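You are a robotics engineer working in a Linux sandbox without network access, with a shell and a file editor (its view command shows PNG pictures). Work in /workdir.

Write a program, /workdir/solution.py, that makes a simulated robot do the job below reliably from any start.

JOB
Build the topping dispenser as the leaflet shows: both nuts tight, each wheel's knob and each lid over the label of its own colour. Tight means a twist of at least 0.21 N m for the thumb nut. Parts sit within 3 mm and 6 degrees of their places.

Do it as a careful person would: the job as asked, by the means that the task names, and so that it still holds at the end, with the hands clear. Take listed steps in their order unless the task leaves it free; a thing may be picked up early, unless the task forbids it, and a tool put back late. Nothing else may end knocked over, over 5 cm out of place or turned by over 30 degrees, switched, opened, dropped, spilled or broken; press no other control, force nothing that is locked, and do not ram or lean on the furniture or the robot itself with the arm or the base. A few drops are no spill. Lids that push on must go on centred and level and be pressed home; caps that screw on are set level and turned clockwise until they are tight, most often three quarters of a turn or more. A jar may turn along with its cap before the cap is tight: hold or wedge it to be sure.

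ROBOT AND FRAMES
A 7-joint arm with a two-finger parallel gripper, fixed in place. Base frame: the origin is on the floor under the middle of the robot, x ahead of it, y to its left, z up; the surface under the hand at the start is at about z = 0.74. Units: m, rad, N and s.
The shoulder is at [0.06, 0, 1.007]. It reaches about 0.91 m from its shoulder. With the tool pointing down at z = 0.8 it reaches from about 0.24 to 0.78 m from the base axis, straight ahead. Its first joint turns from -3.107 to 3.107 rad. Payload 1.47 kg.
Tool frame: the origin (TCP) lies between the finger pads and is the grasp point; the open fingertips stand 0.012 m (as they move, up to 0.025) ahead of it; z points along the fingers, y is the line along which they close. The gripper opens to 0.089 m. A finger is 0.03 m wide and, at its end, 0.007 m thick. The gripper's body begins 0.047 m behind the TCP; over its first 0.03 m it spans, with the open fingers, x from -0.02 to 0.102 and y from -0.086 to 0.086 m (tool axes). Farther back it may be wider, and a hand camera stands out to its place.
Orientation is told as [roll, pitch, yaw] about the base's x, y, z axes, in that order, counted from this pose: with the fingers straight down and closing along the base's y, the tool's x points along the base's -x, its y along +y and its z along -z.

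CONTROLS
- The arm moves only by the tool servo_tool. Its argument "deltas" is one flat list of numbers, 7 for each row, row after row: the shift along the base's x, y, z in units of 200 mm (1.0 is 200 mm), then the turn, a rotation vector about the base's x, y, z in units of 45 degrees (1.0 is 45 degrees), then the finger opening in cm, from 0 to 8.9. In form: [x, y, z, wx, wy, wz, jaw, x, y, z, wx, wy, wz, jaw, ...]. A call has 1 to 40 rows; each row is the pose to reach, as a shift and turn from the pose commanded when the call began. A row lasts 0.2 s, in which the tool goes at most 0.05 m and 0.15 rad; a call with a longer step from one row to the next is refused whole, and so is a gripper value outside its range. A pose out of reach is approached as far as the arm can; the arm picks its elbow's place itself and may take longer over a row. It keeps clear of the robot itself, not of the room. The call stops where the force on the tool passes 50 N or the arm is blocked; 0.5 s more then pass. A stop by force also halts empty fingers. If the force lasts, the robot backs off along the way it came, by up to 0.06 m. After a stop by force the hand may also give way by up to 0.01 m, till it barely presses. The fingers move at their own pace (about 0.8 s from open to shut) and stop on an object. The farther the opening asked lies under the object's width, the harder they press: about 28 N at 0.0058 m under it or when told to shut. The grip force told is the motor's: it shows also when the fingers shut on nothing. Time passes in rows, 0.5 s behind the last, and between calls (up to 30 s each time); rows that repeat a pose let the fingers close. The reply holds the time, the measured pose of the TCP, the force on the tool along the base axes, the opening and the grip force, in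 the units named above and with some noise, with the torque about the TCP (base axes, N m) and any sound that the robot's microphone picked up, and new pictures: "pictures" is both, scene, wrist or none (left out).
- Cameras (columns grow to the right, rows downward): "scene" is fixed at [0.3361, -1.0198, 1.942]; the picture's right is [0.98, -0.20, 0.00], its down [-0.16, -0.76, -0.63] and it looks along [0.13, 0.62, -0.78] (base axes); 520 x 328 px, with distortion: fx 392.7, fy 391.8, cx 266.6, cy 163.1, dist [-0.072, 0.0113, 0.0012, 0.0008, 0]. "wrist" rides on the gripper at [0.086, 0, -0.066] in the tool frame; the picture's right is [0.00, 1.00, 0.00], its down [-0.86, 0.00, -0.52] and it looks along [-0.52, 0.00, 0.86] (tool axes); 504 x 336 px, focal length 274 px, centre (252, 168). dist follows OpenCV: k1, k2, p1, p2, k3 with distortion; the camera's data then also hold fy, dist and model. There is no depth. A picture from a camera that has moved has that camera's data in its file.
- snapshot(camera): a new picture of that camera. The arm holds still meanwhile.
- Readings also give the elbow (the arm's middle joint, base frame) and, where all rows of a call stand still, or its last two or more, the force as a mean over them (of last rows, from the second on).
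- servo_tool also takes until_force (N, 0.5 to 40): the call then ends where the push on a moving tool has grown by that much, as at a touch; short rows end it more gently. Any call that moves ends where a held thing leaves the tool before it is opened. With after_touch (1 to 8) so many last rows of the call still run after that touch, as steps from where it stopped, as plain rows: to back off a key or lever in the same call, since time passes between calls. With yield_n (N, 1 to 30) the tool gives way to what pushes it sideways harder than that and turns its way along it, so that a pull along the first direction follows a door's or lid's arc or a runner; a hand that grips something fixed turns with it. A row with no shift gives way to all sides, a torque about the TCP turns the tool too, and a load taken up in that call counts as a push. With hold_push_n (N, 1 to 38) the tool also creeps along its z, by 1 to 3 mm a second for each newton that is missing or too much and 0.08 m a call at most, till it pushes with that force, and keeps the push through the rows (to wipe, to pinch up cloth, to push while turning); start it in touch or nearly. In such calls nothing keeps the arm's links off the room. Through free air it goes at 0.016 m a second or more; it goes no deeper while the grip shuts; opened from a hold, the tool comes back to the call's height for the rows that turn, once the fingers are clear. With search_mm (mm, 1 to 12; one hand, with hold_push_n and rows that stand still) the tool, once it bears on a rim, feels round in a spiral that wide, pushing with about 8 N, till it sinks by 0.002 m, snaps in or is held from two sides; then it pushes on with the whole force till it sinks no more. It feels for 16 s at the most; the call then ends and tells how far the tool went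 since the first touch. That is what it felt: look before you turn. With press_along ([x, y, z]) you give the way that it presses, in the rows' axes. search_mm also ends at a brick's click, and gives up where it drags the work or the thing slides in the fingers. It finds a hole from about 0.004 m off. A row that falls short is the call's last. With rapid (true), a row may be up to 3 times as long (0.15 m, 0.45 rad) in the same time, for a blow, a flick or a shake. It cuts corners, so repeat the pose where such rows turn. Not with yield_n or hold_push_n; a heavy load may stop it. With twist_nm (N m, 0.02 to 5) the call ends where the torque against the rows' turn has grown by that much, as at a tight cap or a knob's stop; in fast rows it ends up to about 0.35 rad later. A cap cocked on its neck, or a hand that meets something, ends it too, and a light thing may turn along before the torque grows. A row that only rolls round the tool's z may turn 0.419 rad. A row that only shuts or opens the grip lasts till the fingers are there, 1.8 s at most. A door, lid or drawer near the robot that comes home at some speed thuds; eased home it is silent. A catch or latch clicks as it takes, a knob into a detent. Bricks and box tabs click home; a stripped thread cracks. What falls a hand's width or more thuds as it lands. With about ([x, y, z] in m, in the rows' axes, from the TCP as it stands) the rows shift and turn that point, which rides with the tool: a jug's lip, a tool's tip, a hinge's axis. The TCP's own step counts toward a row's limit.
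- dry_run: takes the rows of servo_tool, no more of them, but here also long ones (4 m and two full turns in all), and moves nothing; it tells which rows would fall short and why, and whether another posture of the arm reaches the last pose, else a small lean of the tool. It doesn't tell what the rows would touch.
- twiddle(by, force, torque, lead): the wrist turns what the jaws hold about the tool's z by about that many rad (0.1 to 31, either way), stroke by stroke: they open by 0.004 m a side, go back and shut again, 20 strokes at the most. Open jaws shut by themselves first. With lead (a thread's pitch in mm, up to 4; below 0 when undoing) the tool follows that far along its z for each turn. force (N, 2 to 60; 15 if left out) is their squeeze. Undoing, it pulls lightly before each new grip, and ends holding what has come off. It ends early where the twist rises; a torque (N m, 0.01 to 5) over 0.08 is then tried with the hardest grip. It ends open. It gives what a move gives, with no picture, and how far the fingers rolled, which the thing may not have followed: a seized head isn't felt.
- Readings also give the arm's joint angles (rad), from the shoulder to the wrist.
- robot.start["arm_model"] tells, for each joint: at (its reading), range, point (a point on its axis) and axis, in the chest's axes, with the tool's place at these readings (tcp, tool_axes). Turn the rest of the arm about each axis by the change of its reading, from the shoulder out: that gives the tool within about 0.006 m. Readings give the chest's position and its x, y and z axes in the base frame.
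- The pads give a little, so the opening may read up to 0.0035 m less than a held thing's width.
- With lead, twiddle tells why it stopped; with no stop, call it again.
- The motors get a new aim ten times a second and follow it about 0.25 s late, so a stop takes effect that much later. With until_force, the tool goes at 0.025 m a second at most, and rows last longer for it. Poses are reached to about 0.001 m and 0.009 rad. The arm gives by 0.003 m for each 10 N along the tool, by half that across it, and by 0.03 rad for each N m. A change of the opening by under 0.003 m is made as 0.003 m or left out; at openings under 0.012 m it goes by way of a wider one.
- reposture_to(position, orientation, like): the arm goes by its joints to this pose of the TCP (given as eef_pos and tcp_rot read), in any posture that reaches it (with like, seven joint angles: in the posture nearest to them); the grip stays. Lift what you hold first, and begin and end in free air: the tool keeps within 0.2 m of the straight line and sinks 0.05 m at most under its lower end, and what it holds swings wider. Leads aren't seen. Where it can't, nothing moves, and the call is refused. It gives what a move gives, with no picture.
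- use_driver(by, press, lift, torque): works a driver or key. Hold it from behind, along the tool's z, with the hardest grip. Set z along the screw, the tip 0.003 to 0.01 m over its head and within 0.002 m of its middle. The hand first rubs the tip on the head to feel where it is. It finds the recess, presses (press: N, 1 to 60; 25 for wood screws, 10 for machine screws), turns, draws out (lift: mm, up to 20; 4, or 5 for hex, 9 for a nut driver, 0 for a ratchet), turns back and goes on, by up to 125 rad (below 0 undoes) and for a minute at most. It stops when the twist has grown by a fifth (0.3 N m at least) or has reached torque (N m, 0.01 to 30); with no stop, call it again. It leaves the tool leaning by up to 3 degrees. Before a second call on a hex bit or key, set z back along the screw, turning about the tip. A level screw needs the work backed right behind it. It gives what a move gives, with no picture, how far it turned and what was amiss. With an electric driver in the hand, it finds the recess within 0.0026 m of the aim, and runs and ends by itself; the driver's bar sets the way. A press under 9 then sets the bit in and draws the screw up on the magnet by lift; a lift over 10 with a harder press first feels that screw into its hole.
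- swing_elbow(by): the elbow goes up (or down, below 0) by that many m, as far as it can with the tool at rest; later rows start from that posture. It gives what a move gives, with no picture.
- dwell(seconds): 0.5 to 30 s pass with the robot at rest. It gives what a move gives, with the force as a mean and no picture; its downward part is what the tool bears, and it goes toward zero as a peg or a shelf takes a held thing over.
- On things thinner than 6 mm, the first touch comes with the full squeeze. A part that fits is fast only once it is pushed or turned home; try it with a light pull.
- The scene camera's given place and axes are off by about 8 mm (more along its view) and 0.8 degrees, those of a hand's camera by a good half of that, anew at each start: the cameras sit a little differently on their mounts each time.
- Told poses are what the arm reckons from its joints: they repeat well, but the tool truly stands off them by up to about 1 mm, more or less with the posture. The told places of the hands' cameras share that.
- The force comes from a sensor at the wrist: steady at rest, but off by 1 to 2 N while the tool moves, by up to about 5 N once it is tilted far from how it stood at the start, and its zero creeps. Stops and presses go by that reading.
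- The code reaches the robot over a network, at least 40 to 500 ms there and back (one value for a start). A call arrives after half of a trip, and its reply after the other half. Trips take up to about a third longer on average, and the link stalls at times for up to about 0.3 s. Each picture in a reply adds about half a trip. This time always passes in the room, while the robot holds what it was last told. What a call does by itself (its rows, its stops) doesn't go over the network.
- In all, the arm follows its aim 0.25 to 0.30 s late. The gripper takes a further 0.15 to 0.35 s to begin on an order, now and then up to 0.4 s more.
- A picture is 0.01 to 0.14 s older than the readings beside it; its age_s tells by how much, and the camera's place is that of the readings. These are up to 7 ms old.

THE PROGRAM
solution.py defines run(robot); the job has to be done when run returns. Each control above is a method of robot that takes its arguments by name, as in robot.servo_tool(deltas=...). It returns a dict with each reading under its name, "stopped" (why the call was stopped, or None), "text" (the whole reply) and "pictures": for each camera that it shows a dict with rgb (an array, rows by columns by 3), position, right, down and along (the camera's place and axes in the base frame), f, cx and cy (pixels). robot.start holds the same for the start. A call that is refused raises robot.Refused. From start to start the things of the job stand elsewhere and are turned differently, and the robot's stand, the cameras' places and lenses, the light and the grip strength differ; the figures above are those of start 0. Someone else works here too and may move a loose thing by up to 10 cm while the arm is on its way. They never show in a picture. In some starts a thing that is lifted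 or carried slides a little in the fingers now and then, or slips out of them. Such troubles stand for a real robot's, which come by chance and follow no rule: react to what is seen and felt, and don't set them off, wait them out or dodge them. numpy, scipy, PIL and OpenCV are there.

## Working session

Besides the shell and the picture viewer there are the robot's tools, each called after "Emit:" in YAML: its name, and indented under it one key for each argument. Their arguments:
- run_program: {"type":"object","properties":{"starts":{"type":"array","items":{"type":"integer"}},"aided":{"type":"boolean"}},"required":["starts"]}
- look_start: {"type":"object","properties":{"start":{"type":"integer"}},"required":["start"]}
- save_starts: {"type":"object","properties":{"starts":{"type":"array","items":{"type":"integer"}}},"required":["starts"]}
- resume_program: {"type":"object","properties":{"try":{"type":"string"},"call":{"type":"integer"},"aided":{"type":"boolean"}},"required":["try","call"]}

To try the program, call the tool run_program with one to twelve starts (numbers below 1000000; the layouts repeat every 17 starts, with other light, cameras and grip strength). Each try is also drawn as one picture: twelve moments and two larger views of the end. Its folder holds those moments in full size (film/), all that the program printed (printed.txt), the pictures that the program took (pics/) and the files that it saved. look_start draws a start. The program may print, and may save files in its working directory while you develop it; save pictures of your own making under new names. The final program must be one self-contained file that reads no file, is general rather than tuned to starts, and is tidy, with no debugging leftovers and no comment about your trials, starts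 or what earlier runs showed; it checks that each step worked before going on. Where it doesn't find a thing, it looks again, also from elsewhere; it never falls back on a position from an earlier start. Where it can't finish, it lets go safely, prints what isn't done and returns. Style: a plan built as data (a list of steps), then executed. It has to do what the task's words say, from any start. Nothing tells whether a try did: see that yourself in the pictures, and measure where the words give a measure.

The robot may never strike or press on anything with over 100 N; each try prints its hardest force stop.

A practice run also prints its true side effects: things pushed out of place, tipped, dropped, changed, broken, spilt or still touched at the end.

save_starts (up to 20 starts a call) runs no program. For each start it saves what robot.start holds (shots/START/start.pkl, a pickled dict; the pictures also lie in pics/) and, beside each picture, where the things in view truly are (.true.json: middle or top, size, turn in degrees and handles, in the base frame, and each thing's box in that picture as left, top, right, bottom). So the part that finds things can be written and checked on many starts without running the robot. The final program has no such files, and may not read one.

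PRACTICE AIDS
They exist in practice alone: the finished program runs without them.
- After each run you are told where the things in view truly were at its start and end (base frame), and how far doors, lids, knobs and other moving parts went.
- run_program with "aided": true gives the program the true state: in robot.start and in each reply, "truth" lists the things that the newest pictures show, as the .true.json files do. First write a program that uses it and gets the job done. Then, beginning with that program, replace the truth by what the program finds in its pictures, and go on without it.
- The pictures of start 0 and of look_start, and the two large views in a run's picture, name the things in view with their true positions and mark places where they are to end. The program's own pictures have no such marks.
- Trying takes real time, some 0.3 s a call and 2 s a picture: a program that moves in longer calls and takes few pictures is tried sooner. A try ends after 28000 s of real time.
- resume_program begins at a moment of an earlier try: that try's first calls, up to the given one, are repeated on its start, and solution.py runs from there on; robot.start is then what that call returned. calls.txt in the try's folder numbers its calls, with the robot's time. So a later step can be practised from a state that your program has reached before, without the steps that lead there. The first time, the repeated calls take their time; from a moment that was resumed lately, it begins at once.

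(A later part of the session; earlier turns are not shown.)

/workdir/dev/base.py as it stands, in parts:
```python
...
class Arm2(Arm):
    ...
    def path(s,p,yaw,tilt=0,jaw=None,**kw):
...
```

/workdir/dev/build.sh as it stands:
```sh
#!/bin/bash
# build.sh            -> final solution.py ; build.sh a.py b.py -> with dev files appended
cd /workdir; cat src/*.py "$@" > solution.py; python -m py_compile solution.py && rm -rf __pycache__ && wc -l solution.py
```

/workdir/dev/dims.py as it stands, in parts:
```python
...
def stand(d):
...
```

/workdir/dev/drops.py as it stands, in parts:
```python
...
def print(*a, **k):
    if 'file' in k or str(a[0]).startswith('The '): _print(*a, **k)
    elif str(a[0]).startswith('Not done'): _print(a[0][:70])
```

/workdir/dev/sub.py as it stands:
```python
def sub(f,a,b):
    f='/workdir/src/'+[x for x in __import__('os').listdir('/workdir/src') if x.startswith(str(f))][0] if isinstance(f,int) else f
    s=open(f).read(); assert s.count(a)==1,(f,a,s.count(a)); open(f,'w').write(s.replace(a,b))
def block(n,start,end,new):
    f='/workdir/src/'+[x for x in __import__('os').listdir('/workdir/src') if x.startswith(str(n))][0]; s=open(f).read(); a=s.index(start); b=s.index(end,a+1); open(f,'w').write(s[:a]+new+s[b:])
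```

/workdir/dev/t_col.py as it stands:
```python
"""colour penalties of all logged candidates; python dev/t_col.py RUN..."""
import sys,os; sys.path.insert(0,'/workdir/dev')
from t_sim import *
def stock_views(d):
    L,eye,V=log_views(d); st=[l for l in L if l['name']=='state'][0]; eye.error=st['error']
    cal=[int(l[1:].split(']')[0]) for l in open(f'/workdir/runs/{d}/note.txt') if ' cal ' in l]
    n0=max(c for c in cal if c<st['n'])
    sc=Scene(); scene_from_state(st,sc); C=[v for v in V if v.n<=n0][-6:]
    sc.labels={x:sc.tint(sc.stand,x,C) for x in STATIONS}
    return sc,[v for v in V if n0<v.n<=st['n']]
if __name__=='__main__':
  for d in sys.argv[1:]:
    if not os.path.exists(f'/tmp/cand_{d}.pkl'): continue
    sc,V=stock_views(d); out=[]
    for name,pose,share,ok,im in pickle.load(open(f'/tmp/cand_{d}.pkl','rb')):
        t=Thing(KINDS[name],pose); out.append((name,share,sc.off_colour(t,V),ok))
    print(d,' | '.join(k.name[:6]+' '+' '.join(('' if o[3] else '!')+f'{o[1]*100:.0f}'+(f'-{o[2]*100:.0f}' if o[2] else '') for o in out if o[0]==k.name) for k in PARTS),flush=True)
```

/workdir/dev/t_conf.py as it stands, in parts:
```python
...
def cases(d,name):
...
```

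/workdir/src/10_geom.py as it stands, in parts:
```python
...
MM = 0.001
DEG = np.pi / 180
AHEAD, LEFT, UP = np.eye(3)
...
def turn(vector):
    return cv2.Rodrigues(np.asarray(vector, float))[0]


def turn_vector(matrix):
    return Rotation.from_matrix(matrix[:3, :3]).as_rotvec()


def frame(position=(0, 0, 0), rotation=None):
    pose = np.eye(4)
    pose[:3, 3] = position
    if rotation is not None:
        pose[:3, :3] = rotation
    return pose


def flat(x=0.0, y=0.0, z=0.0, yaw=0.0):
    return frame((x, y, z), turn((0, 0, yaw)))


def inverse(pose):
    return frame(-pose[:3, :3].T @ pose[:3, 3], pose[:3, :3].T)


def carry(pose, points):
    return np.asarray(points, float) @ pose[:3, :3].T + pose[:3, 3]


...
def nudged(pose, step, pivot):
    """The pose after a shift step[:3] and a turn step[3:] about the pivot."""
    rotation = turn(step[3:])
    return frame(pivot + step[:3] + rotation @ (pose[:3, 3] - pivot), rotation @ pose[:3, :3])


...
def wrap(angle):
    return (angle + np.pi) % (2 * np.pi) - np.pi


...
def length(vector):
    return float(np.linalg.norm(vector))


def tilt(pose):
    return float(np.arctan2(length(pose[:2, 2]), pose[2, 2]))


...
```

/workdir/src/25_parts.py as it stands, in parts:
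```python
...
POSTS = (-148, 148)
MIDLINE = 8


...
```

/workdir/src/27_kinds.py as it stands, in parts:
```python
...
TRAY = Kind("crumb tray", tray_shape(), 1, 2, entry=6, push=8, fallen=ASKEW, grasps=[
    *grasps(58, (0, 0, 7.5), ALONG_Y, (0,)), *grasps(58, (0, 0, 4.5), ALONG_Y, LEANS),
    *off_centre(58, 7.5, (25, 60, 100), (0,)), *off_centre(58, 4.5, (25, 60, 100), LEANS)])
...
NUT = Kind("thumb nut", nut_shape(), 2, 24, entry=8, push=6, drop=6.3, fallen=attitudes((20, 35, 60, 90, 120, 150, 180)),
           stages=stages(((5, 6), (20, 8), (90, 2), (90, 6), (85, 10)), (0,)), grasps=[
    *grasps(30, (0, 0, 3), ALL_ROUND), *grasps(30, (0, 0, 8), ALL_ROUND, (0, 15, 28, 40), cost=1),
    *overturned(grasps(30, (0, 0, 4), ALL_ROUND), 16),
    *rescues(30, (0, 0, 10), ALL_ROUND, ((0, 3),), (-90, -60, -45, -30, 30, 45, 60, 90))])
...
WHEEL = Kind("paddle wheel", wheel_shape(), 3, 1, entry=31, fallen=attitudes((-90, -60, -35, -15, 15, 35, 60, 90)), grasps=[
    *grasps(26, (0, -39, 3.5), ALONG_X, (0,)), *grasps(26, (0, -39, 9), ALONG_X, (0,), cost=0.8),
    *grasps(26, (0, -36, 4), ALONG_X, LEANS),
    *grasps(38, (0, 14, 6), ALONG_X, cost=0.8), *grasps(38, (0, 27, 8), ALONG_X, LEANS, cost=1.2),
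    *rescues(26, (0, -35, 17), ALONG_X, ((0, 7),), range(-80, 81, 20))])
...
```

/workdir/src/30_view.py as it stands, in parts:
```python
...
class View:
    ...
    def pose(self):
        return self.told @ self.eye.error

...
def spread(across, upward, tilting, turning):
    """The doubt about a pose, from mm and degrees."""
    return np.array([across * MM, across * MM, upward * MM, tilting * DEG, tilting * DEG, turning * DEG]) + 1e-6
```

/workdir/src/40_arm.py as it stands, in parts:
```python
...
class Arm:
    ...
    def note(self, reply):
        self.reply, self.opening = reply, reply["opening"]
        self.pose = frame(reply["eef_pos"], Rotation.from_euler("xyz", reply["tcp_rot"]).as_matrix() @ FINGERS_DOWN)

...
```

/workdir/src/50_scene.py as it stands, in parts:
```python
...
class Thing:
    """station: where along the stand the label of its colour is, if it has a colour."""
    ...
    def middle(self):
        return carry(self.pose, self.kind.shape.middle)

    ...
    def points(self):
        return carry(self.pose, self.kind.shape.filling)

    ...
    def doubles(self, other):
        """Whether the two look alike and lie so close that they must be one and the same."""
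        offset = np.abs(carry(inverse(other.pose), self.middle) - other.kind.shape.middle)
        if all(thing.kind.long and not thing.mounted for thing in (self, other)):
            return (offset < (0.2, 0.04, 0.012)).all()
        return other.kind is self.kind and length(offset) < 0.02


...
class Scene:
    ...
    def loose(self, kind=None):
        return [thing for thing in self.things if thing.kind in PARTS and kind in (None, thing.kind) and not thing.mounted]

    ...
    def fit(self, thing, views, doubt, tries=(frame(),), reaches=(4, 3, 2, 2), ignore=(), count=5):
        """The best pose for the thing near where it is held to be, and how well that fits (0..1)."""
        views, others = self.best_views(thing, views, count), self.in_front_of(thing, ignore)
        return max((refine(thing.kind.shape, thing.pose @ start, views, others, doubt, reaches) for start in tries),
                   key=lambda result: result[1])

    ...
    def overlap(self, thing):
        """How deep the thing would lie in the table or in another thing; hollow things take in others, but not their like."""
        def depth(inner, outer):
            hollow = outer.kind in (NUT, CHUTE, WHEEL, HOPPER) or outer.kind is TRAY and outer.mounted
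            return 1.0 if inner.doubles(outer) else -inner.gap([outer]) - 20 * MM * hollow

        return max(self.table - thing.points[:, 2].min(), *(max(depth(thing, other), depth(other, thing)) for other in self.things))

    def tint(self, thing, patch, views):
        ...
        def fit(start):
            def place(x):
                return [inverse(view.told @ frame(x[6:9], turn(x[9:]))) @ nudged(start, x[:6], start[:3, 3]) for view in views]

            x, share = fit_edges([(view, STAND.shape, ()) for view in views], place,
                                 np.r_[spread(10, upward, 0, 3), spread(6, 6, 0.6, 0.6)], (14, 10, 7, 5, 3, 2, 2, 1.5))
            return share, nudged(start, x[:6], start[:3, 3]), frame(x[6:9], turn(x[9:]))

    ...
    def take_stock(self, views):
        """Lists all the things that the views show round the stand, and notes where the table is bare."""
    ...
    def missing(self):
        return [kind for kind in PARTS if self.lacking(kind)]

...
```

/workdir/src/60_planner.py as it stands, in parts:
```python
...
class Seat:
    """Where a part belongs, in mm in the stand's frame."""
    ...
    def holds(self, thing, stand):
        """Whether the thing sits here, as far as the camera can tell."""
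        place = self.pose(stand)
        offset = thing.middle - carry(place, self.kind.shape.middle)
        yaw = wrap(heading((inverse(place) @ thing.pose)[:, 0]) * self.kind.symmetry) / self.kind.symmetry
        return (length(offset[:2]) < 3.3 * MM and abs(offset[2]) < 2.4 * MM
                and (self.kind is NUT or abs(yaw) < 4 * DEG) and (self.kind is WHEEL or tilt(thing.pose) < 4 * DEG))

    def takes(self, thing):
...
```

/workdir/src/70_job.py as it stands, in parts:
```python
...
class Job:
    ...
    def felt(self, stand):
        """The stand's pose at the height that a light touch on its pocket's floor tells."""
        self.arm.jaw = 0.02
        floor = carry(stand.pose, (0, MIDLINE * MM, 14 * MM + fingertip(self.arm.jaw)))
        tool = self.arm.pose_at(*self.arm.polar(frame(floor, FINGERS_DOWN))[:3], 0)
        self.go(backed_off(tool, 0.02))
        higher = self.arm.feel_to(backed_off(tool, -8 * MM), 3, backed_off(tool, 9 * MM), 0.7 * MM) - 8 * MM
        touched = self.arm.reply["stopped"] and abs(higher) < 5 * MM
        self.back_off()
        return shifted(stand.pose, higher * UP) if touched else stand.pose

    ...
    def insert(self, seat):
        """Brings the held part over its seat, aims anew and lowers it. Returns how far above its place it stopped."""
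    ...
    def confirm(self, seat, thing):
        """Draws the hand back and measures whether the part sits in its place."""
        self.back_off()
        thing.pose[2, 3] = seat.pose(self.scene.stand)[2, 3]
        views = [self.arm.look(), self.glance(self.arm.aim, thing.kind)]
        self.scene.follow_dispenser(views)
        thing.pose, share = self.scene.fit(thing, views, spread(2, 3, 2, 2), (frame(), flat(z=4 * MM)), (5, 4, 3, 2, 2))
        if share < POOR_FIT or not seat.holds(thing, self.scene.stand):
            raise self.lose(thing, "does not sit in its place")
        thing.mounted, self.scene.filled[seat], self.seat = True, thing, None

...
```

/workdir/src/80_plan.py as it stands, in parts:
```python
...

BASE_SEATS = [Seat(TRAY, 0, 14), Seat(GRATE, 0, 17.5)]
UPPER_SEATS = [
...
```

View /tmp/p.png

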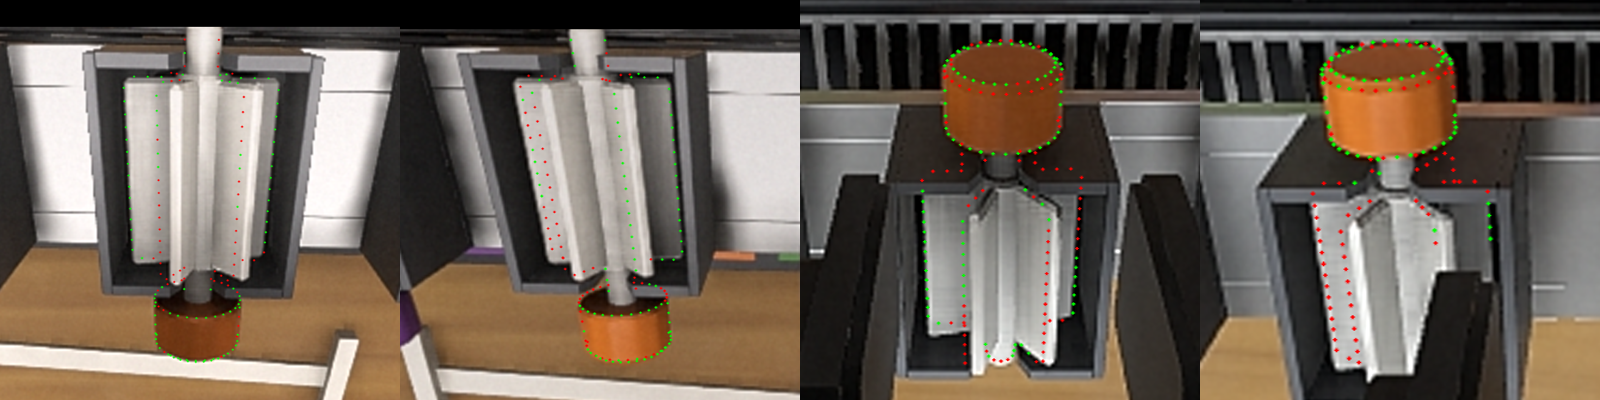

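```bash
cd /workdir && cat > dev/t_roll.py <<'EOF'
import sys,os; sys.path.insert(0,'/workdir/dev')
from t_conf import *
for d in sys.argv[1:]:
    out=[]; N=open(f'/workdir/runs/{d}/note.txt').read().splitlines()
    for n,sc,seat,views,ok in cases(d,'wheel'):
        t=Thing(seat.kind,seat.pose(sc.stand)); c=np.array([0,0,.017])
        tries=[frame(c)@frame(rotation=turn(r*DEG*LEFT))@frame(-c) for r in range(-30,30,6)]; R=[]
        for vs in (views[:1],views[1:]):
            p,s=sc.fit(t,vs,spread(1,1,3,1),tries,(4,3,2,2)); R.append(wrap(turn_vector(inverse(t.pose)@p)[1]*6)/6/DEG)
        f=[l for l in N if 'feel short' in l and int(l[1:].split(']')[0])<n][-1]; g=[l for l in N if ' grip ' in l and int(l[1:].split(']')[0])<n][-1]
        out.append(f"roll {R[0]:.0f},{R[1]:.0f} dy {f.split('[')[2].split()[1]} F{f.split('force: ')[1].split(' |')[0]}")
    print(d,' | '.join(out),flush=True)
EOF
(OMP_NUM_THREADS=1 python dev/t_roll.py 016_start105 016_start121 014_start102 014_start104 014_start108 & OMP_NUM_THREADS=1 python dev/t_roll.py 014_start109 014_start110 014_start111 014_start114 014_start115 014_start118; wait)
```

```text
014_start109 roll 12,14 dy 0.2 F[0.6, 0.0, 0.2] | roll 8,17 dy -0.3 F[0.6, 0.4, -0.2] | roll -5,-6 dy 0.1 F[0.6, -0.1, 0.4]
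016_start105 roll -5,6 dy 0.1 F[0.2, -0.6, 0.1] | roll 8,17 dy 0.4 F[-0.2, -0.1, 0.5] | roll -1,-6 dy 0.1 F[0.0, -0.4, 0.0] | roll 7,14 dy 0.2 F[0.2, -0.8, 0.2]
014_start110 roll -7,-16 dy 0.4 F[-1.0, 0.5, 0.6] | roll -13,-14 dy 0.3 F[-0.8, 0.2, 0.4] | roll -8,-17 dy 0.5 F[-1.0, 0.3, 0.2]
016_start121 roll -7,-17 dy 0.4 F[-0.6, 0.7, -0.2] | roll 7,18 dy -0.4 F[-0.4, 0.7, 0.1] | roll 5,-4 dy 0.7 F[-0.2, 0.9, -0.1]
014_start111 roll -0,1 dy -0.2 F[0.0, -0.3, 0.6] | roll 8,17 dy -0.3 F[-0.1, -0.2, 0.7] | roll -0,-7 dy 0.1 F[0.0, -0.1, 0.6]
014_start102 roll -1,-7 dy -0.3 F[1.0, 0.4, 1.1] | roll -8,-7 dy 0.3 F[0.9, 0.2, 1.3] | roll 7,14 dy 0.2 F[0.7, 0.5, 1.1]
014_start114 roll 1,2 dy 0.1 F[-0.4, -0.3, 0.9] | roll 0,7 dy -0.2 F[-0.8, 0.0, 0.6] | roll 7,17 dy 0.1 F[0.0, 0.5, 0.4]
014_start104 roll 12,14 dy 0. F[0.4, 1.0, -0.4] | roll -7,-17 dy -0. F[0.8, 0.3, 0.5] | roll -0,-1 dy 0. F[0.8, -0.3, -0.8] | roll 1,-4 dy 0.4 F[1.4, 0.1, -0.5]
014_start115 roll -2,5 dy -0.1 F[0.2, 1.0, 0.3] | roll 1,6 dy -0.3 F[-0.1, 0.6, 0.0] | roll 7,6 dy -0.1 F[-0.1, 1.1, -0.3]
014_start108 roll -2,5 dy -0.4 F[-0.4, 0.5, 0.6] | roll -7,-19 dy -0.1 F[-0.2, -0.1, 0.4] | roll -7,-17 dy 0.4 F[-0.5, -0.5, 0.5]
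014_start118 roll -8,-14 dy -0.5 F[-0.9, 0.5, 1.3] | roll 12,11 dy -0.3 F[-0.7, 0.5, 1.5] | roll -1,-0 dy 0.1 F[-0.4, 0.5, 0.9]
```

```bash
cd /workdir && cat > /tmp/e.py <<'EOF'
import sys; sys.path.insert(0,'/workdir/dev')
from sub import *
sub(50,'''            return (offset < (0.2, 0.04, 0.012)).all()
''','''            return (offset < (0.15, 0.04, 0.012)).all() and abs(self.pose[:, 0] @ other.pose[:, 0]) > 0.95
''')
sub(50,'''        """How deep the thing would lie in the table or in another thing; hollow things take in others, but not their like."""''',
'''        """How deep the thing would lie in the table, the stand or another thing; hollow things take in others."""''')
sub(50,'''        return max(self.table - thing.points[:, 2].min(), *(max(depth(thing, other), depth(other, thing)) for other in self.things))
''','''        x, y, z = carry(inverse(self.stand.pose), thing.points).T
        ground = BASE_HEIGHT * MM * ((np.abs(x) < 0.16) & (np.abs(y) < 0.05))
        return max((ground - z).max(), *(max(depth(thing, other), depth(other, thing)) for other in self.things))
''')
sub(25,'MIDLINE = 8\n','MIDLINE, BASE_HEIGHT = 8, 14\n')
sub(70,'14 * MM + fingertip','BASE_HEIGHT * MM + fingertip')
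sub(80,'Seat(TRAY, 0, 14)','Seat(TRAY, 0, BASE_HEIGHT)')
sub(70,'''        """Draws the hand back and measures whether the part sits in its place."""''','''        """Draws the hand back and measures whether the part sits in its place. A wheel is free to roll there."""''')
sub(70,'''        thing.pose, share = self.scene.fit(thing, views, spread(2, 3, 2, 2), (frame(), flat(z=4 * MM)), (5, 4, 3, 2, 2))
''','''        tries = [nudged(frame(), np.r_[0, 0, rise * MM, 0, roll * DEG, 0], thing.kind.shape.middle)
                 for rise in (0, 4) for roll in (range(-24, 25, 12) if thing.kind is WHEEL else (0,))]
        thing.pose, share = self.scene.fit(thing, views, spread(2, 3, 2, 2), tries, (5, 4, 3, 2, 2))
''')
EOF
python /tmp/e.py && cat > /tmp/t.py <<'EOF'
import sys,os; sys.path.insert(0,'/workdir/dev')
from t_conf import *
for d in sys.argv[1:]:
    out=[]
    for n,sc,seat,views,ok in cases(d,'wheel'):
        t=Thing(seat.kind,seat.pose(sc.stand))
        tries = [nudged(frame(), np.r_[0, 0, rise * MM, 0, roll * DEG, 0], t.kind.shape.middle) for rise in (0, 4) for roll in range(-24, 25, 12)]
        p,s=sc.fit(t,views,spread(2,3,2,2),tries,(5,4,3,2,2)); u=Thing(t.kind,p)
        out.append(f'{s:.2f} {np.round(carry(inverse(t.pose),u.middle)*1000-t.kind.shape.middle*1000,1)}{"" if seat.holds(u,sc.stand) else "!"}')
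    print(d,' '.join(out))
EOF
OMP_NUM_THREADS=1 python /tmp/t.py 016_start105 016_start121 014_start104 014_start108 014_start110 014_start118 | tr -s ' ' &
cat > dev/t_stock.py <<'EOF'
import sys,os; sys.path.insert(0,'/workdir/dev')
from t_col import *
for d in sys.argv[1:]:
    sc,V=stock_views(d); old=list(sc.things); sc.take_stock(V)
    print(d,[k.name for k in sc.missing()],'changed:',' '.join(f'{t.kind.name[:5]}{np.round(t.middle[:2]*100).astype(int)}' for t in sc.loose() if not any(o.kind is t.kind and length(o.middle-t.middle)<.005 for o in old)),flush=True)
EOF
OMP_NUM_THREADS=1 python dev/t_stock.py 016_start107 015_start121 015_start123 015_start127 015_start129 015_start133 015_start134 015_start139 015_start120; wait;  dev/build.sh dev/wrap.py dev/trace.py
```

```text
016_start107 [] changed: crumb[ 59 -25]
016_start105 0.62 [-0. -0.8 1.9] 0.70 [0.9 0.1 1.1] 0.70 [ 0.1 0.3 -0.1] 0.68 [ 1.1 -0.3 0.6]
016_start121 0.68 [-0.7 0.6 0.7] 0.63 [ 0.4 -1.2 2.2] 0.75 [-0.1 0.2 1. ]
014_start104 0.80 [0. 0.4 0.8] 0.68 [-0.4 0.5 1.5] 0.78 [-0.8 0.4 0.4] 0.77 [-0.6 0.9 1.3]
014_start108 0.72 [0.2 0.3 1.2] 0.72 [-0.5 0. 1. ] 0.73 [-0.8 0.3 1.2]
014_start110 0.70 [-0.7 0.6 1. ] 0.74 [-0.2 0.5 1. ] 0.74 [-0.3 0.9 1. ]
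014_start118 0.74 [-0.4 0.2 1.2] 0.68 [ 0.6 -0.6 0.9] 0.73 [ 0.4 -0.2 0.8]
015_start121 [] changed: crumb[ 62 -40]
015_start123 [] changed: 
015_start127 [] changed: 
015_start129 [] changed: 
015_start133 [] changed: 
015_start134 [] changed: 
015_start139 [] changed: 
015_start120 [] changed: 
2114 solution.py
```

```bash
cd /workdir && cat > /tmp/e.py <<'EOF'
import sys; sys.path.insert(0,'/workdir/dev')
from sub import *
sub(60,'''        return (length(offset[:2]) < 3.3 * MM and abs(offset[2]) < 2.4 * MM
                and (self.kind is NUT or abs(yaw) < 4 * DEG) and (self.kind is WHEEL or tilt(thing.pose) < 4 * DEG))
''','''        level = abs(offset[2]) < 3.3 * MM if self.kind is WHEEL else abs(offset[2]) < 2.4 * MM and tilt(thing.pose) < 4 * DEG
        return level and length(offset[:2]) < 3.3 * MM and (self.kind is NUT or abs(yaw) < 4 * DEG)
''')
EOF
python /tmp/e.py && dev/build.sh dev/wrap.py dev/trace.py
```

```text
2114 solution.py
```

Emit:
run_program:
  starts: [107,113,120,123,127,129,133,134,136,142]

```text
start 107: the program ran to its end; ended at 1108 s after 367 calls; force stops 0; side effects: none; picture: runs/017_start107/film.png
truly, at the start (base frame, m): dispenser stand middle [0.569, 0.089, 0.801], turned -89.0 degrees; crumb tray middle [0.589, -0.253, 0.748], turned -86.0 degrees; tray grate middle [0.772, -0.286, 0.749], turned 173.0 degrees; bridge plate middle [0.407, 0.061, 0.756], turned -82.0 degrees; chute middle [0.345, 0.475, 0.77], turned 47.0 degrees; purple paddle wheel middle [0.483, -0.267, 0.757], turned 111.0 degrees; hopper middle [0.644, 0.533, 0.789], turned -173.0 degrees; purple hopper lid middle [0.37, 0.29, 0.752], turned 142.0 degrees; chute middle [0.385, 0.388, 0.77], turned 11.0 degrees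; orange paddle wheel middle [0.482, -0.419, 0.757], turned -167.0 degrees; hopper middle [0.754, 0.348, 0.789], turned 25.0 degrees; orange hopper lid middle [0.553, 0.486, 0.752], turned 34.0 degrees; chute middle [0.695, 0.169, 0.77], turned 163.0 degrees; green paddle wheel middle [0.462, -0.152, 0.757], turned -112.0 degrees; hopper middle [0.636, 0.366, 0.789], turned -112.0 degrees; green hopper lid middle [0.479, 0.326, 0.752], turned 57.0 degrees
truly, at the end (base frame, m): dispenser stand middle [0.569, 0.089, 0.801], turned -89.0 degrees; crumb tray middle [0.577, 0.088, 0.762], turned -89.0 degrees; tray grate middle [0.578, 0.088, 0.767], turned -89.0 degrees; bridge plate middle [0.577, 0.089, 0.844], turned -89.0 degrees; chute middle [0.579, 0.008, 0.856], turned -89.0 degrees; purple paddle wheel middle [0.567, 0.169, 0.872], turned -89.0 degrees; hopper middle [0.579, 0.008, 0.927], turned 91.0 degrees; purple hopper lid middle [0.576, 0.168, 0.981], turned 92.0 degrees; chute middle [0.576, 0.169, 0.856], turned -89.0 degrees; orange paddle wheel middle [0.569, 0.089, 0.872], turned -89.0 degrees; hopper middle [0.578, 0.088, 0.927], turned 91.0 degrees; orange hopper lid middle [0.578, 0.088, 0.981], turned -89.0 degrees; chute middle [0.578, 0.088, 0.856], turned 91.0 degrees; green paddle wheel middle [0.571, 0.008, 0.872], turned -89.0 degrees; hopper middle [0.576, 0.168, 0.927], turned -88.0 degrees; green hopper lid middle [0.58, 0.007, 0.981], turned 91.0 degrees
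The dispenser is built.

start 113: the program ran to its end; ended at 1172 s after 390 calls; force stops 0; side effects: none; picture: runs/017_start113/film.png
truly, at the start (base frame, m): dispenser stand middle [0.555, -0.061, 0.801], turned -100.0 degrees; crumb tray middle [0.438, -0.396, 0.748], turned -103.0 degrees; tray grate middle [0.525, -0.426, 0.749], turned -100.0 degrees; bridge plate middle [0.406, -0.081, 0.756], turned -98.0 degrees; chute middle [0.47, 0.283, 0.77], turned 63.0 degrees; purple paddle wheel middle [0.336, -0.342, 0.757], turned -155.0 degrees; hopper middle [0.835, 0.201, 0.789], turned -101.0 degrees; purple hopper lid middle [0.6, 0.24, 0.752], turned 139.0 degrees; chute middle [0.682, 0.319, 0.77], turned 52.0 degrees; orange paddle wheel middle [0.635, -0.336, 0.757], turned -27.0 degrees; hopper middle [0.773, 0.105, 0.789], turned 144.0 degrees; orange hopper lid middle [0.864, 0.291, 0.752], turned 98.0 degrees; chute middle [0.421, 0.139, 0.77], turned 65.0 degrees; green paddle wheel middle [0.306, -0.538, 0.757], turned 138.0 degrees; hopper middle [0.67, -0.213, 0.789], turned -48.0 degrees; green hopper lid middle [0.511, 0.365, 0.752], turned 161.0 degrees
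truly, at the end (base frame, m): dispenser stand middle [0.555, -0.061, 0.801], turned -100.0 degrees; crumb tray middle [0.563, -0.062, 0.762], turned -100.0 degrees; tray grate middle [0.562, -0.063, 0.767], turned -100.0 degrees; bridge plate middle [0.563, -0.063, 0.844], turned -100.0 degrees; chute middle [0.564, -0.062, 0.856], turned 80.0 degrees; purple paddle wheel middle [0.569, 0.018, 0.872], turned -100.0 degrees; hopper middle [0.55, -0.141, 0.927], turned -100.0 degrees; purple hopper lid middle [0.579, 0.016, 0.981], turned 80.0 degrees; chute middle [0.55, -0.141, 0.856], turned 80.0 degrees; orange paddle wheel middle [0.555, -0.061, 0.872], turned -100.0 degrees; hopper middle [0.564, -0.062, 0.927], turned -100.0 degrees; orange hopper lid middle [0.565, -0.062, 0.981], turned 80.0 degrees; chute middle [0.578, 0.016, 0.856], turned 80.0 degrees; green paddle wheel middle [0.541, -0.139, 0.872], turned -100.0 degrees; hopper middle [0.578, 0.016, 0.927], turned 80.0 degrees; green hopper lid middle [0.55, -0.141, 0.981], turned 80.0 degrees
The dispenser is built.

start 120: the program ran to its end; ended at 1571 s after 534 calls; force stops 0; side effects: none; picture: runs/017_start120/film.png
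truly, at the start (base frame, m): dispenser stand middle [0.502, -0.023, 0.801], turned -86.0 degrees; crumb tray middle [0.488, -0.381, 0.748], turned -83.0 degrees; tray grate middle [0.751, -0.398, 0.749], turned 76.0 degrees; bridge plate middle [0.384, -0.046, 0.756], turned -85.0 degrees; chute middle [0.737, 0.346, 0.77], turned -58.0 degrees; purple paddle wheel middle [0.383, -0.387, 0.757], turned -92.0 degrees; hopper middle [0.645, 0.211, 0.789], turned 138.0 degrees; purple hopper lid middle [0.65, 0.046, 0.752], turned -121.0 degrees; chute middle [0.485, 0.396, 0.77], turned -169.0 degrees; orange paddle wheel middle [0.391, -0.496, 0.757], turned 45.0 degrees; hopper middle [0.558, 0.296, 0.789], turned -81.0 degrees; orange hopper lid middle [0.343, 0.386, 0.752], turned -146.0 degrees; chute middle [0.363, 0.18, 0.77], turned -107.0 degrees; green paddle wheel middle [0.367, -0.277, 0.757], turned 161.0 degrees; hopper middle [0.53, 0.208, 0.789], turned 162.0 degrees; green hopper lid middle [0.34, 0.298, 0.752], turned -85.0 degrees
truly, at the end (base frame, m): dispenser stand middle [0.501, -0.023, 0.801], turned -86.0 degrees; crumb tray middle [0.509, -0.023, 0.762], turned -86.0 degrees; tray grate middle [0.509, -0.022, 0.767], turned 94.0 degrees; bridge plate middle [0.509, -0.023, 0.844], turned -86.0 degrees; chute middle [0.515, -0.103, 0.856], turned -86.0 degrees; purple paddle wheel middle [0.495, 0.056, 0.872], turned -85.0 degrees; hopper middle [0.503, 0.057, 0.927], turned 95.0 degrees; purple hopper lid middle [0.503, 0.057, 0.981], turned -85.0 degrees; chute middle [0.509, -0.023, 0.856], turned -86.0 degrees; orange paddle wheel middle [0.501, -0.023, 0.872], turned -86.0 degrees; hopper middle [0.51, -0.023, 0.927], turned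 -86.0 degrees; orange hopper lid middle [0.51, -0.023, 0.981], turned 94.0 degrees; chute middle [0.503, 0.057, 0.856], turned 95.0 degrees; green paddle wheel middle [0.506, -0.104, 0.872], turned -86.0 degrees; hopper middle [0.516, -0.103, 0.927], turned 94.0 degrees; green hopper lid middle [0.516, -0.103, 0.981], turned -86.0 degrees
mount the chute at -80 mm along the stand: the chute could not be reached: the hand met something
mount the chute at 0 mm along the stand: the part slipped out of the fingers
The dispenser is built.

start 123: the program ran to its end; ended at 1309 s after 433 calls; force stops 0; side effects: none; picture: runs/017_start123/film.png
truly, at the start (base frame, m): dispenser stand middle [0.448, -0.324, 0.801], turned -93.0 degrees; crumb tray middle [0.396, -0.636, 0.748], turned -95.0 degrees; tray grate middle [0.48, -0.637, 0.749], turned -94.0 degrees; bridge plate middle [0.32, -0.306, 0.756], turned 84.0 degrees; chute middle [0.444, 0.161, 0.77], turned -84.0 degrees; purple paddle wheel middle [0.555, -0.662, 0.757], turned -14.0 degrees; hopper middle [0.59, 0.018, 0.789], turned 157.0 degrees; purple hopper lid middle [0.306, -0.084, 0.752], turned 179.0 degrees; chute middle [0.676, 0.12, 0.77], turned -55.0 degrees; orange paddle wheel middle [0.266, -0.674, 0.757], turned 59.0 degrees; hopper middle [0.59, -0.185, 0.789], turned 7.0 degrees; orange hopper lid middle [0.477, -0.015, 0.752], turned -101.0 degrees; chute middle [0.57, -0.077, 0.77], turned -1.0 degrees; green paddle wheel middle [0.312, -0.55, 0.757], turned -48.0 degrees; hopper middle [0.584, -0.314, 0.789], turned -131.0 degrees; green hopper lid middle [0.347, 0.035, 0.752], turned -141.0 degrees
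truly, at the end (base frame, m): dispenser stand middle [0.447, -0.323, 0.801], turned -92.0 degrees; crumb tray middle [0.455, -0.323, 0.762], turned -92.0 degrees; tray grate middle [0.456, -0.323, 0.767], turned -92.0 degrees; bridge plate middle [0.455, -0.323, 0.844], turned 88.0 degrees; chute middle [0.459, -0.244, 0.856], turned -92.0 degrees; purple paddle wheel middle [0.451, -0.244, 0.872], turned -92.0 degrees; hopper middle [0.459, -0.244, 0.927], turned 88.0 degrees; purple hopper lid middle [0.46, -0.244, 0.981], turned 88.0 degrees; chute middle [0.456, -0.324, 0.856], turned -92.0 degrees; orange paddle wheel middle [0.447, -0.323, 0.872], turned -92.0 degrees; hopper middle [0.456, -0.324, 0.927], turned -92.0 degrees; orange hopper lid middle [0.457, -0.324, 0.981], turned -92.0 degrees; chute middle [0.452, -0.404, 0.856], turned 88.0 degrees; green paddle wheel middle [0.443, -0.403, 0.872], turned -92.0 degrees; hopper middle [0.452, -0.404, 0.927], turned 87.0 degrees; green hopper lid middle [0.453, -0.404, 0.981], turned 87.0 degrees
mount the crumb tray at 0 mm along the stand: the crumb tray has slid too far in the fingers
The dispenser is built.

start 127: the program ran to its end; ended at 1218 s after 392 calls; force stops 0; side effects: none; picture: runs/017_start127/film.png
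truly, at the start (base frame, m): dispenser stand middle [0.484, 0.022, 0.801], turned -90.0 degrees; crumb tray middle [0.555, -0.42, 0.748], turned 90.0 degrees; tray grate middle [0.727, -0.332, 0.749], turned -35.0 degrees; bridge plate middle [0.352, 0.024, 0.756], turned -86.0 degrees; chute middle [0.66, 0.405, 0.77], turned -66.0 degrees; purple paddle wheel middle [0.401, -0.341, 0.757], turned -96.0 degrees; hopper middle [0.564, 0.496, 0.789], turned 105.0 degrees; purple hopper lid middle [0.521, 0.272, 0.752], turned -40.0 degrees; chute middle [0.423, 0.247, 0.77], turned 150.0 degrees; orange paddle wheel middle [0.394, -0.487, 0.757], turned 84.0 degrees; hopper middle [0.559, 0.401, 0.789], turned 75.0 degrees; orange hopper lid middle [0.434, 0.366, 0.752], turned 7.0 degrees; chute middle [0.334, 0.271, 0.77], turned 3.0 degrees; green paddle wheel middle [0.404, -0.233, 0.757], turned 82.0 degrees; hopper middle [0.648, 0.259, 0.789], turned -91.0 degrees; green hopper lid middle [0.363, 0.479, 0.752], turned 107.0 degrees
truly, at the end (base frame, m): dispenser stand middle [0.484, 0.022, 0.801], turned -90.0 degrees; crumb tray middle [0.492, 0.022, 0.762], turned 90.0 degrees; tray grate middle [0.492, 0.021, 0.767], turned 90.0 degrees; bridge plate middle [0.492, 0.022, 0.844], turned -90.0 degrees; purple paddle wheel middle [0.483, 0.102, 0.872], turned -90.0 degrees; hopper middle [0.492, -0.058, 0.927], turned 90.0 degrees; purple hopper lid middle [0.492, 0.102, 0.981], turned -91.0 degrees; chute middle [0.492, 0.101, 0.856], turned 90.0 degrees; orange paddle wheel middle [0.483, 0.022, 0.872], turned -90.0 degrees; hopper middle [0.492, 0.101, 0.927], turned 89.0 degrees; orange hopper lid middle [0.493, 0.022, 0.981], turned -90.0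 degrees; chute middle [0.493, 0.022, 0.856], turned -90.0 degrees; green paddle wheel middle [0.483, -0.058, 0.872], turned -90.0 degrees; hopper middle [0.493, 0.022, 0.927], turned -90.0 degrees; green hopper lid middle [0.493, -0.058, 0.981], turned 90.0 degrees; thumb nut middle [0.492, -0.126, 0.856], turned 61.0 degrees
mount the crumb tray at 0 mm along the stand: the crumb tray was not between the fingers
The dispenser is built.

start 129: the program ran to its end; ended at 1233 s after 326 calls; force stops 0; side effects: topper chute1 on the floor; picture: runs/017_start129/film.png
truly, at the start (base frame, m): dispenser stand middle [0.501, -0.221, 0.801], turned -132.0 degrees; crumb tray middle [0.326, -0.501, 0.748], turned -126.0 degrees; tray grate middle [0.407, -0.558, 0.749], turned 53.0 degrees; bridge plate middle [0.358, -0.154, 0.755], turned -146.0 degrees; chute middle [0.881, -0.02, 0.77], turned 0.0 degrees; purple paddle wheel middle [0.252, -0.41, 0.757], turned -157.0 degrees; hopper middle [0.81, 0.067, 0.789], turned -88.0 degrees; purple hopper lid middle [0.661, -0.279, 0.752], turned 68.0 degrees; chute middle [0.508, 0.061, 0.77], turned -8.0 degrees; orange paddle wheel middle [0.174, -0.341, 0.757], turned 127.0 degrees; hopper middle [0.83, -0.167, 0.789], turned 14.0 degrees; orange hopper lid middle [0.699, 0.184, 0.752], turned 163.0 degrees; chute middle [0.584, 0.004, 0.77], turned -117.0 degrees; green paddle wheel middle [0.542, -0.421, 0.757], turned 45.0 degrees; hopper middle [0.753, -0.059, 0.789], turned 6.0 degrees; green hopper lid middle [0.628, 0.115, 0.752], turned -117.0 degrees
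truly, at the end (base frame, m): dispenser stand middle [0.498, -0.22, 0.801], turned -133.0 degrees; crumb tray middle [0.504, -0.226, 0.762], turned -133.0 degrees; tray grate middle [0.504, -0.225, 0.767], turned 47.0 degrees; bridge plate middle [0.505, -0.225, 0.844], turned -133.0 degrees; chute middle [0.881, -0.02, 0.77], turned 0.0 degrees; hopper middle [0.81, 0.067, 0.789], turned -88.0 degrees; purple hopper lid middle [0.399, -0.509, 0.752], turned 20.0 degrees; hopper middle [0.83, -0.167, 0.789], turned 14.0 degrees; orange hopper lid middle [0.699, 0.184, 0.752], turned 163.0 degrees; chute middle [0.67, -0.012, 0.77], turned -115.0 degrees; green paddle wheel middle [0.542, -0.421, 0.757], turned 45.0 degrees; hopper middle [0.753, -0.059, 0.789], turned 6.0 degrees; green hopper lid middle [0.628, 0.115, 0.752], turned -117.0 degrees; thumb nut middle [0.403, -0.333, 0.856], turned -131.0 degrees; thumb nut middle [0.606, -0.117, 0.856], turned -102.0 degrees; bridge rest middle [0.397, -0.13, 0.746], turned -132.0 degrees
mount the chute at -80 mm along the stand: the chute is not where it was
mount the chute at -80 mm along the stand: the part slipped out of the fingers
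mount the chute at -80 mm along the stand: the chute is not where it was
mount the chute at -80 mm along the stand: the chute could not be reached: the hand met something
mount the chute at -80 mm along the stand: the chute is stuck
mount the chute at -80 mm along the stand: there is no way to take the chute
Not done: mount the chute at -80 mm along the stand; mount the chute at 0 mm along the stand; mount the chute at 80 mm along the stand; mount the paddle wheel at -80 mm along the stand; mount the paddle wheel at 0 mm along the stand; mount the paddle wheel at 80 mm along the stand; mount the hopper at -80 mm along the stand; mount the hopper at 0 mm along the stand; mount the hopper at 80 mm along the stand; mount the lid at -80 mm along the stand; mount the lid at 0 mm along the stand; mount the lid at 80 mm along the stand; inspect the dispenser.

start 133: the program ran to its end; ended at 1230 s after 427 calls; force stops 0; side effects: none; picture: runs/017_start133/film.png
truly, at the start (base frame, m): dispenser stand middle [0.579, -0.049, 0.801], turned -101.0 degrees; crumb tray middle [0.516, -0.386, 0.748], turned -106.0 degrees; tray grate middle [0.695, -0.426, 0.749], turned -11.0 degrees; bridge plate middle [0.456, -0.022, 0.756], turned -100.0 degrees; chute middle [0.524, 0.41, 0.77], turned 144.0 degrees; purple paddle wheel middle [0.415, -0.34, 0.757], turned 86.0 degrees; hopper middle [0.868, 0.314, 0.789], turned -82.0 degrees; purple hopper lid middle [0.732, -0.047, 0.752], turned 2.0 degrees; chute middle [0.659, 0.204, 0.77], turned -145.0 degrees; orange paddle wheel middle [0.373, -0.447, 0.757], turned -126.0 degrees; hopper middle [0.729, 0.293, 0.789], turned 132.0 degrees; orange hopper lid middle [0.63, 0.342, 0.752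], turned -4.0 degrees; chute middle [0.558, 0.242, 0.77], turned -87.0 degrees; green paddle wheel middle [0.43, -0.27, 0.757], turned -97.0 degrees; hopper middle [0.748, 0.111, 0.789], turned 174.0 degrees; green hopper lid middle [0.834, 0.196, 0.752], turned 103.0 degrees
truly, at the end (base frame, m): dispenser stand middle [0.578, -0.049, 0.801], turned -101.0 degrees; crumb tray middle [0.586, -0.051, 0.762], turned -101.0 degrees; tray grate middle [0.587, -0.051, 0.767], turned 79.0 degrees; bridge plate middle [0.587, -0.051, 0.844], turned -101.0 degrees; chute middle [0.602, 0.028, 0.856], turned 79.0 degrees; purple paddle wheel middle [0.594, 0.029, 0.872], turned -101.0 degrees; hopper middle [0.572, -0.13, 0.927], turned 79.0 degrees; purple hopper lid middle [0.603, 0.027, 0.981], turned 79.0 degrees; orange paddle wheel middle [0.579, -0.05, 0.872], turned -101.0 degrees; hopper middle [0.587, -0.051, 0.927], turned 79.0 degrees; orange hopper lid middle [0.588, -0.051, 0.981], turned -101.0 degrees; chute middle [0.587, -0.051, 0.856], turned -101.0 degrees; green paddle wheel middle [0.563, -0.128, 0.872], turned -101.0 degrees; hopper middle [0.603, 0.027, 0.927], turned -101.0 degrees; green hopper lid middle [0.573, -0.13, 0.981], turned 79.0 degrees; thumb nut middle [0.615, 0.095, 0.856], turned 93.0 degrees
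mount the thumb nut at 148 mm along the stand: the thumb nut could not be reached: the hand met something
The dispenser is built.

start 134: the program ran to its end; ended at 1421 s after 477 calls; force stops 0; side effects: none; picture: runs/017_start134/film.png
truly, at the start (base frame, m): dispenser stand middle [0.476, 0.024, 0.801], turned -100.0 degrees; crumb tray middle [0.382, -0.278, 0.748], turned -103.0 degrees; tray grate middle [0.474, -0.321, 0.749], turned -92.0 degrees; bridge plate middle [0.348, 0.078, 0.756], turned -102.0 degrees; chute middle [0.439, 0.509, 0.77], turned 48.0 degrees; purple paddle wheel middle [0.303, -0.199, 0.757], turned -25.0 degrees; hopper middle [0.711, 0.413, 0.789], turned 14.0 degrees; purple hopper lid middle [0.625, 0.314, 0.752], turned -38.0 degrees; chute middle [0.582, 0.226, 0.77], turned 3.0 degrees; orange paddle wheel middle [0.311, -0.462, 0.757], turned -58.0 degrees; hopper middle [0.714, 0.208, 0.789], turned -159.0 degrees; orange hopper lid middle [0.601, 0.446, 0.752], turned 172.0 degrees; chute middle [0.36, 0.306, 0.77], turned 49.0 degrees; green paddle wheel middle [0.258, -0.324, 0.757], turned 84.0 degrees; hopper middle [0.66, 0.014, 0.789], turned -22.0 degrees; thumb nut middle [0.663, -0.264, 0.748], turned -76.0 degrees
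truly, at the end (base frame, m): dispenser stand middle [0.476, 0.024, 0.801], turned -100.0 degrees; crumb tray middle [0.484, 0.022, 0.762], turned -100.0 degrees; tray grate middle [0.485, 0.022, 0.767], turned -100.0 degrees; bridge plate middle [0.485, 0.023, 0.844], turned -100.0 degrees; chute middle [0.486, 0.023, 0.856], turned 80.0 degrees; purple paddle wheel middle [0.49, 0.103, 0.872], turned -100.0 degrees; hopper middle [0.486, 0.023, 0.927], turned 80.0 degrees; purple hopper lid middle [0.5, 0.101, 0.981], turned -100.0 degrees; chute middle [0.471, -0.057, 0.856], turned -100.0 degrees; orange paddle wheel middle [0.477, 0.025, 0.872], turned -100.0 degrees; hopper middle [0.5, 0.102, 0.927], turned -100.0 degrees; orange hopper lid middle [0.486, 0.023, 0.981], turned 80.0 degrees; green paddle wheel middle [0.461, -0.054, 0.872], turned -100.0 degrees; hopper middle [0.471, -0.057, 0.927], turned 80.0 degrees; green hopper lid middle [0.472, -0.057, 0.981], turned 80.0 degrees; thumb nut middle [0.458, -0.123, 0.856], turned -85.0 degrees
mount the hopper at 0 mm along the stand: the part slipped out of the fingers
mount the hopper at 80 mm along the stand: the part slipped out of the fingers
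The dispenser is built.

start 136: the program ran to its end; ended at 1598 s after 558 calls; force stops 0; side effects: none; picture: runs/017_start136/film.png
truly, at the start (base frame, m): dispenser stand middle [0.502, -0.001, 0.801], turned -80.0 degrees; crumb tray middle [0.544, -0.352, 0.748], turned -80.0 degrees; tray grate middle [0.654, -0.372, 0.749], turned -63.0 degrees; bridge plate middle [0.387, -0.041, 0.756], turned -79.0 degrees; chute middle [0.308, 0.403, 0.77], turned -67.0 degrees; purple paddle wheel middle [0.553, -0.56, 0.757], turned 179.0 degrees; hopper middle [0.521, 0.353, 0.789], turned 9.0 degrees; purple hopper lid middle [0.639, 0.061, 0.752], turned -55.0 degrees; chute middle [0.616, 0.294, 0.77], turned 116.0 degrees; orange paddle wheel middle [0.44, -0.467, 0.757], turned -76.0 degrees; hopper middle [0.344, 0.203, 0.789], turned -2.0 degrees; orange hopper lid middle [0.718, 0.437, 0.752], turned -143.0 degrees; chute middle [0.326, 0.293, 0.77], turned 4.0 degrees; green paddle wheel middle [0.438, -0.32, 0.757], turned -27.0 degrees; hopper middle [0.489, 0.229, 0.789], turned -86.0 degrees; green hopper lid middle [0.415, 0.345, 0.752], turned -79.0 degrees
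truly, at the end (base frame, m): dispenser stand middle [0.502, -0.001, 0.801], turned -80.0 degrees; crumb tray middle [0.509, 0.001, 0.762], turned -80.0 degrees; tray grate middle [0.509, 0.0, 0.767], turned -80.0 degrees; bridge plate middle [0.51, 0.001, 0.844], turned -80.0 degrees; chute middle [0.524, -0.078, 0.856], turned 99.0 degrees; purple paddle wheel middle [0.489, 0.078, 0.872], turned -80.0 degrees; hopper middle [0.496, 0.079, 0.927], turned -80.0 degrees; purple hopper lid middle [0.497, 0.079, 0.981], turned -80.0 degrees; chute middle [0.496, 0.079, 0.856], turned 100.0 degrees; orange paddle wheel middle [0.501, -0.001, 0.872], turned -80.0 degrees; hopper middle [0.523, -0.078, 0.927], turned -81.0 degrees; orange hopper lid middle [0.51, 0.0, 0.981], turned 100.0 degrees; chute middle [0.51, 0.0, 0.856], turned -80.0 degrees; green paddle wheel middle [0.514, -0.08, 0.872], turned -81.0 degrees; hopper middle [0.51, 0.0, 0.927], turned -80.0 degrees; green hopper lid middle [0.523, -0.079, 0.981], turned -81.0 degrees
mount the chute at 0 mm along the stand: the part slipped out of the fingers
mount the chute at 80 mm along the stand: the hopper is not where it was
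mount the lid at 0 mm along the stand: the part slipped out of the fingers
mount the lid at 0 mm along the stand: the part slipped out of the fingers
The dispenser is built.

start 142: the program ran to its end; ended at 1138 s after 372 calls; force stops 0; side effects: none; picture: runs/017_start142/film.png
truly, at the start (base frame, m): dispenser stand middle [0.462, 0.013, 0.801], turned -93.0 degrees; crumb tray middle [0.427, -0.294, 0.748], turned 84.0 degrees; tray grate middle [0.541, -0.365, 0.749], turned 103.0 degrees; bridge plate middle [0.313, 0.01, 0.756], turned -105.0 degrees; chute middle [0.414, 0.472, 0.77], turned -13.0 degrees; purple paddle wheel middle [0.292, -0.29, 0.757], turned -77.0 degrees; hopper middle [0.674, 0.414, 0.789], turned -91.0 degrees; purple hopper lid middle [0.593, 0.031, 0.752], turned -11.0 degrees; chute middle [0.425, 0.327, 0.77], turned 92.0 degrees; orange paddle wheel middle [0.331, -0.435, 0.757], turned -172.0 degrees; hopper middle [0.56, 0.333, 0.789], turned -94.0 degrees; orange hopper lid middle [0.501, 0.463, 0.752], turned -79.0 degrees; chute middle [0.384, 0.248, 0.77], turned -80.0 degrees; green paddle wheel middle [0.34, -0.216, 0.757], turned -103.0 degrees; hopper middle [0.532, 0.235, 0.789], turned -102.0 degrees; green hopper lid middle [0.687, 0.3, 0.752], turned -89.0 degrees
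truly, at the end (base frame, m): dispenser stand middle [0.462, 0.013, 0.801], turned -93.0 degrees; crumb tray middle [0.47, 0.013, 0.762], turned 87.0 degrees; bridge plate middle [0.47, 0.014, 0.844], turned -94.0 degrees; chute middle [0.476, 0.094, 0.856], turned -94.0 degrees; purple paddle wheel middle [0.467, 0.095, 0.872], turned -94.0 degrees; hopper middle [0.465, -0.065, 0.927], turned -93.0 degrees; purple hopper lid middle [0.476, 0.094, 0.981], turned -93.0 degrees; orange paddle wheel middle [0.462, 0.014, 0.872], turned -94.0 degrees; hopper middle [0.471, 0.014, 0.927], turned -94.0 degrees; orange hopper lid middle [0.471, 0.014, 0.981], turned -94.0 degrees; hopper middle [0.476, 0.094, 0.927], turned -93.0 degrees; green hopper lid middle [0.465, -0.066, 0.981], turned -93.0 degrees; thumb nut middle [0.478, 0.161, 0.856], turned -94.0 degrees; bridge rest middle [0.341, 0.033, 0.746], turned -96.0 degrees
The dispenser is built.
```

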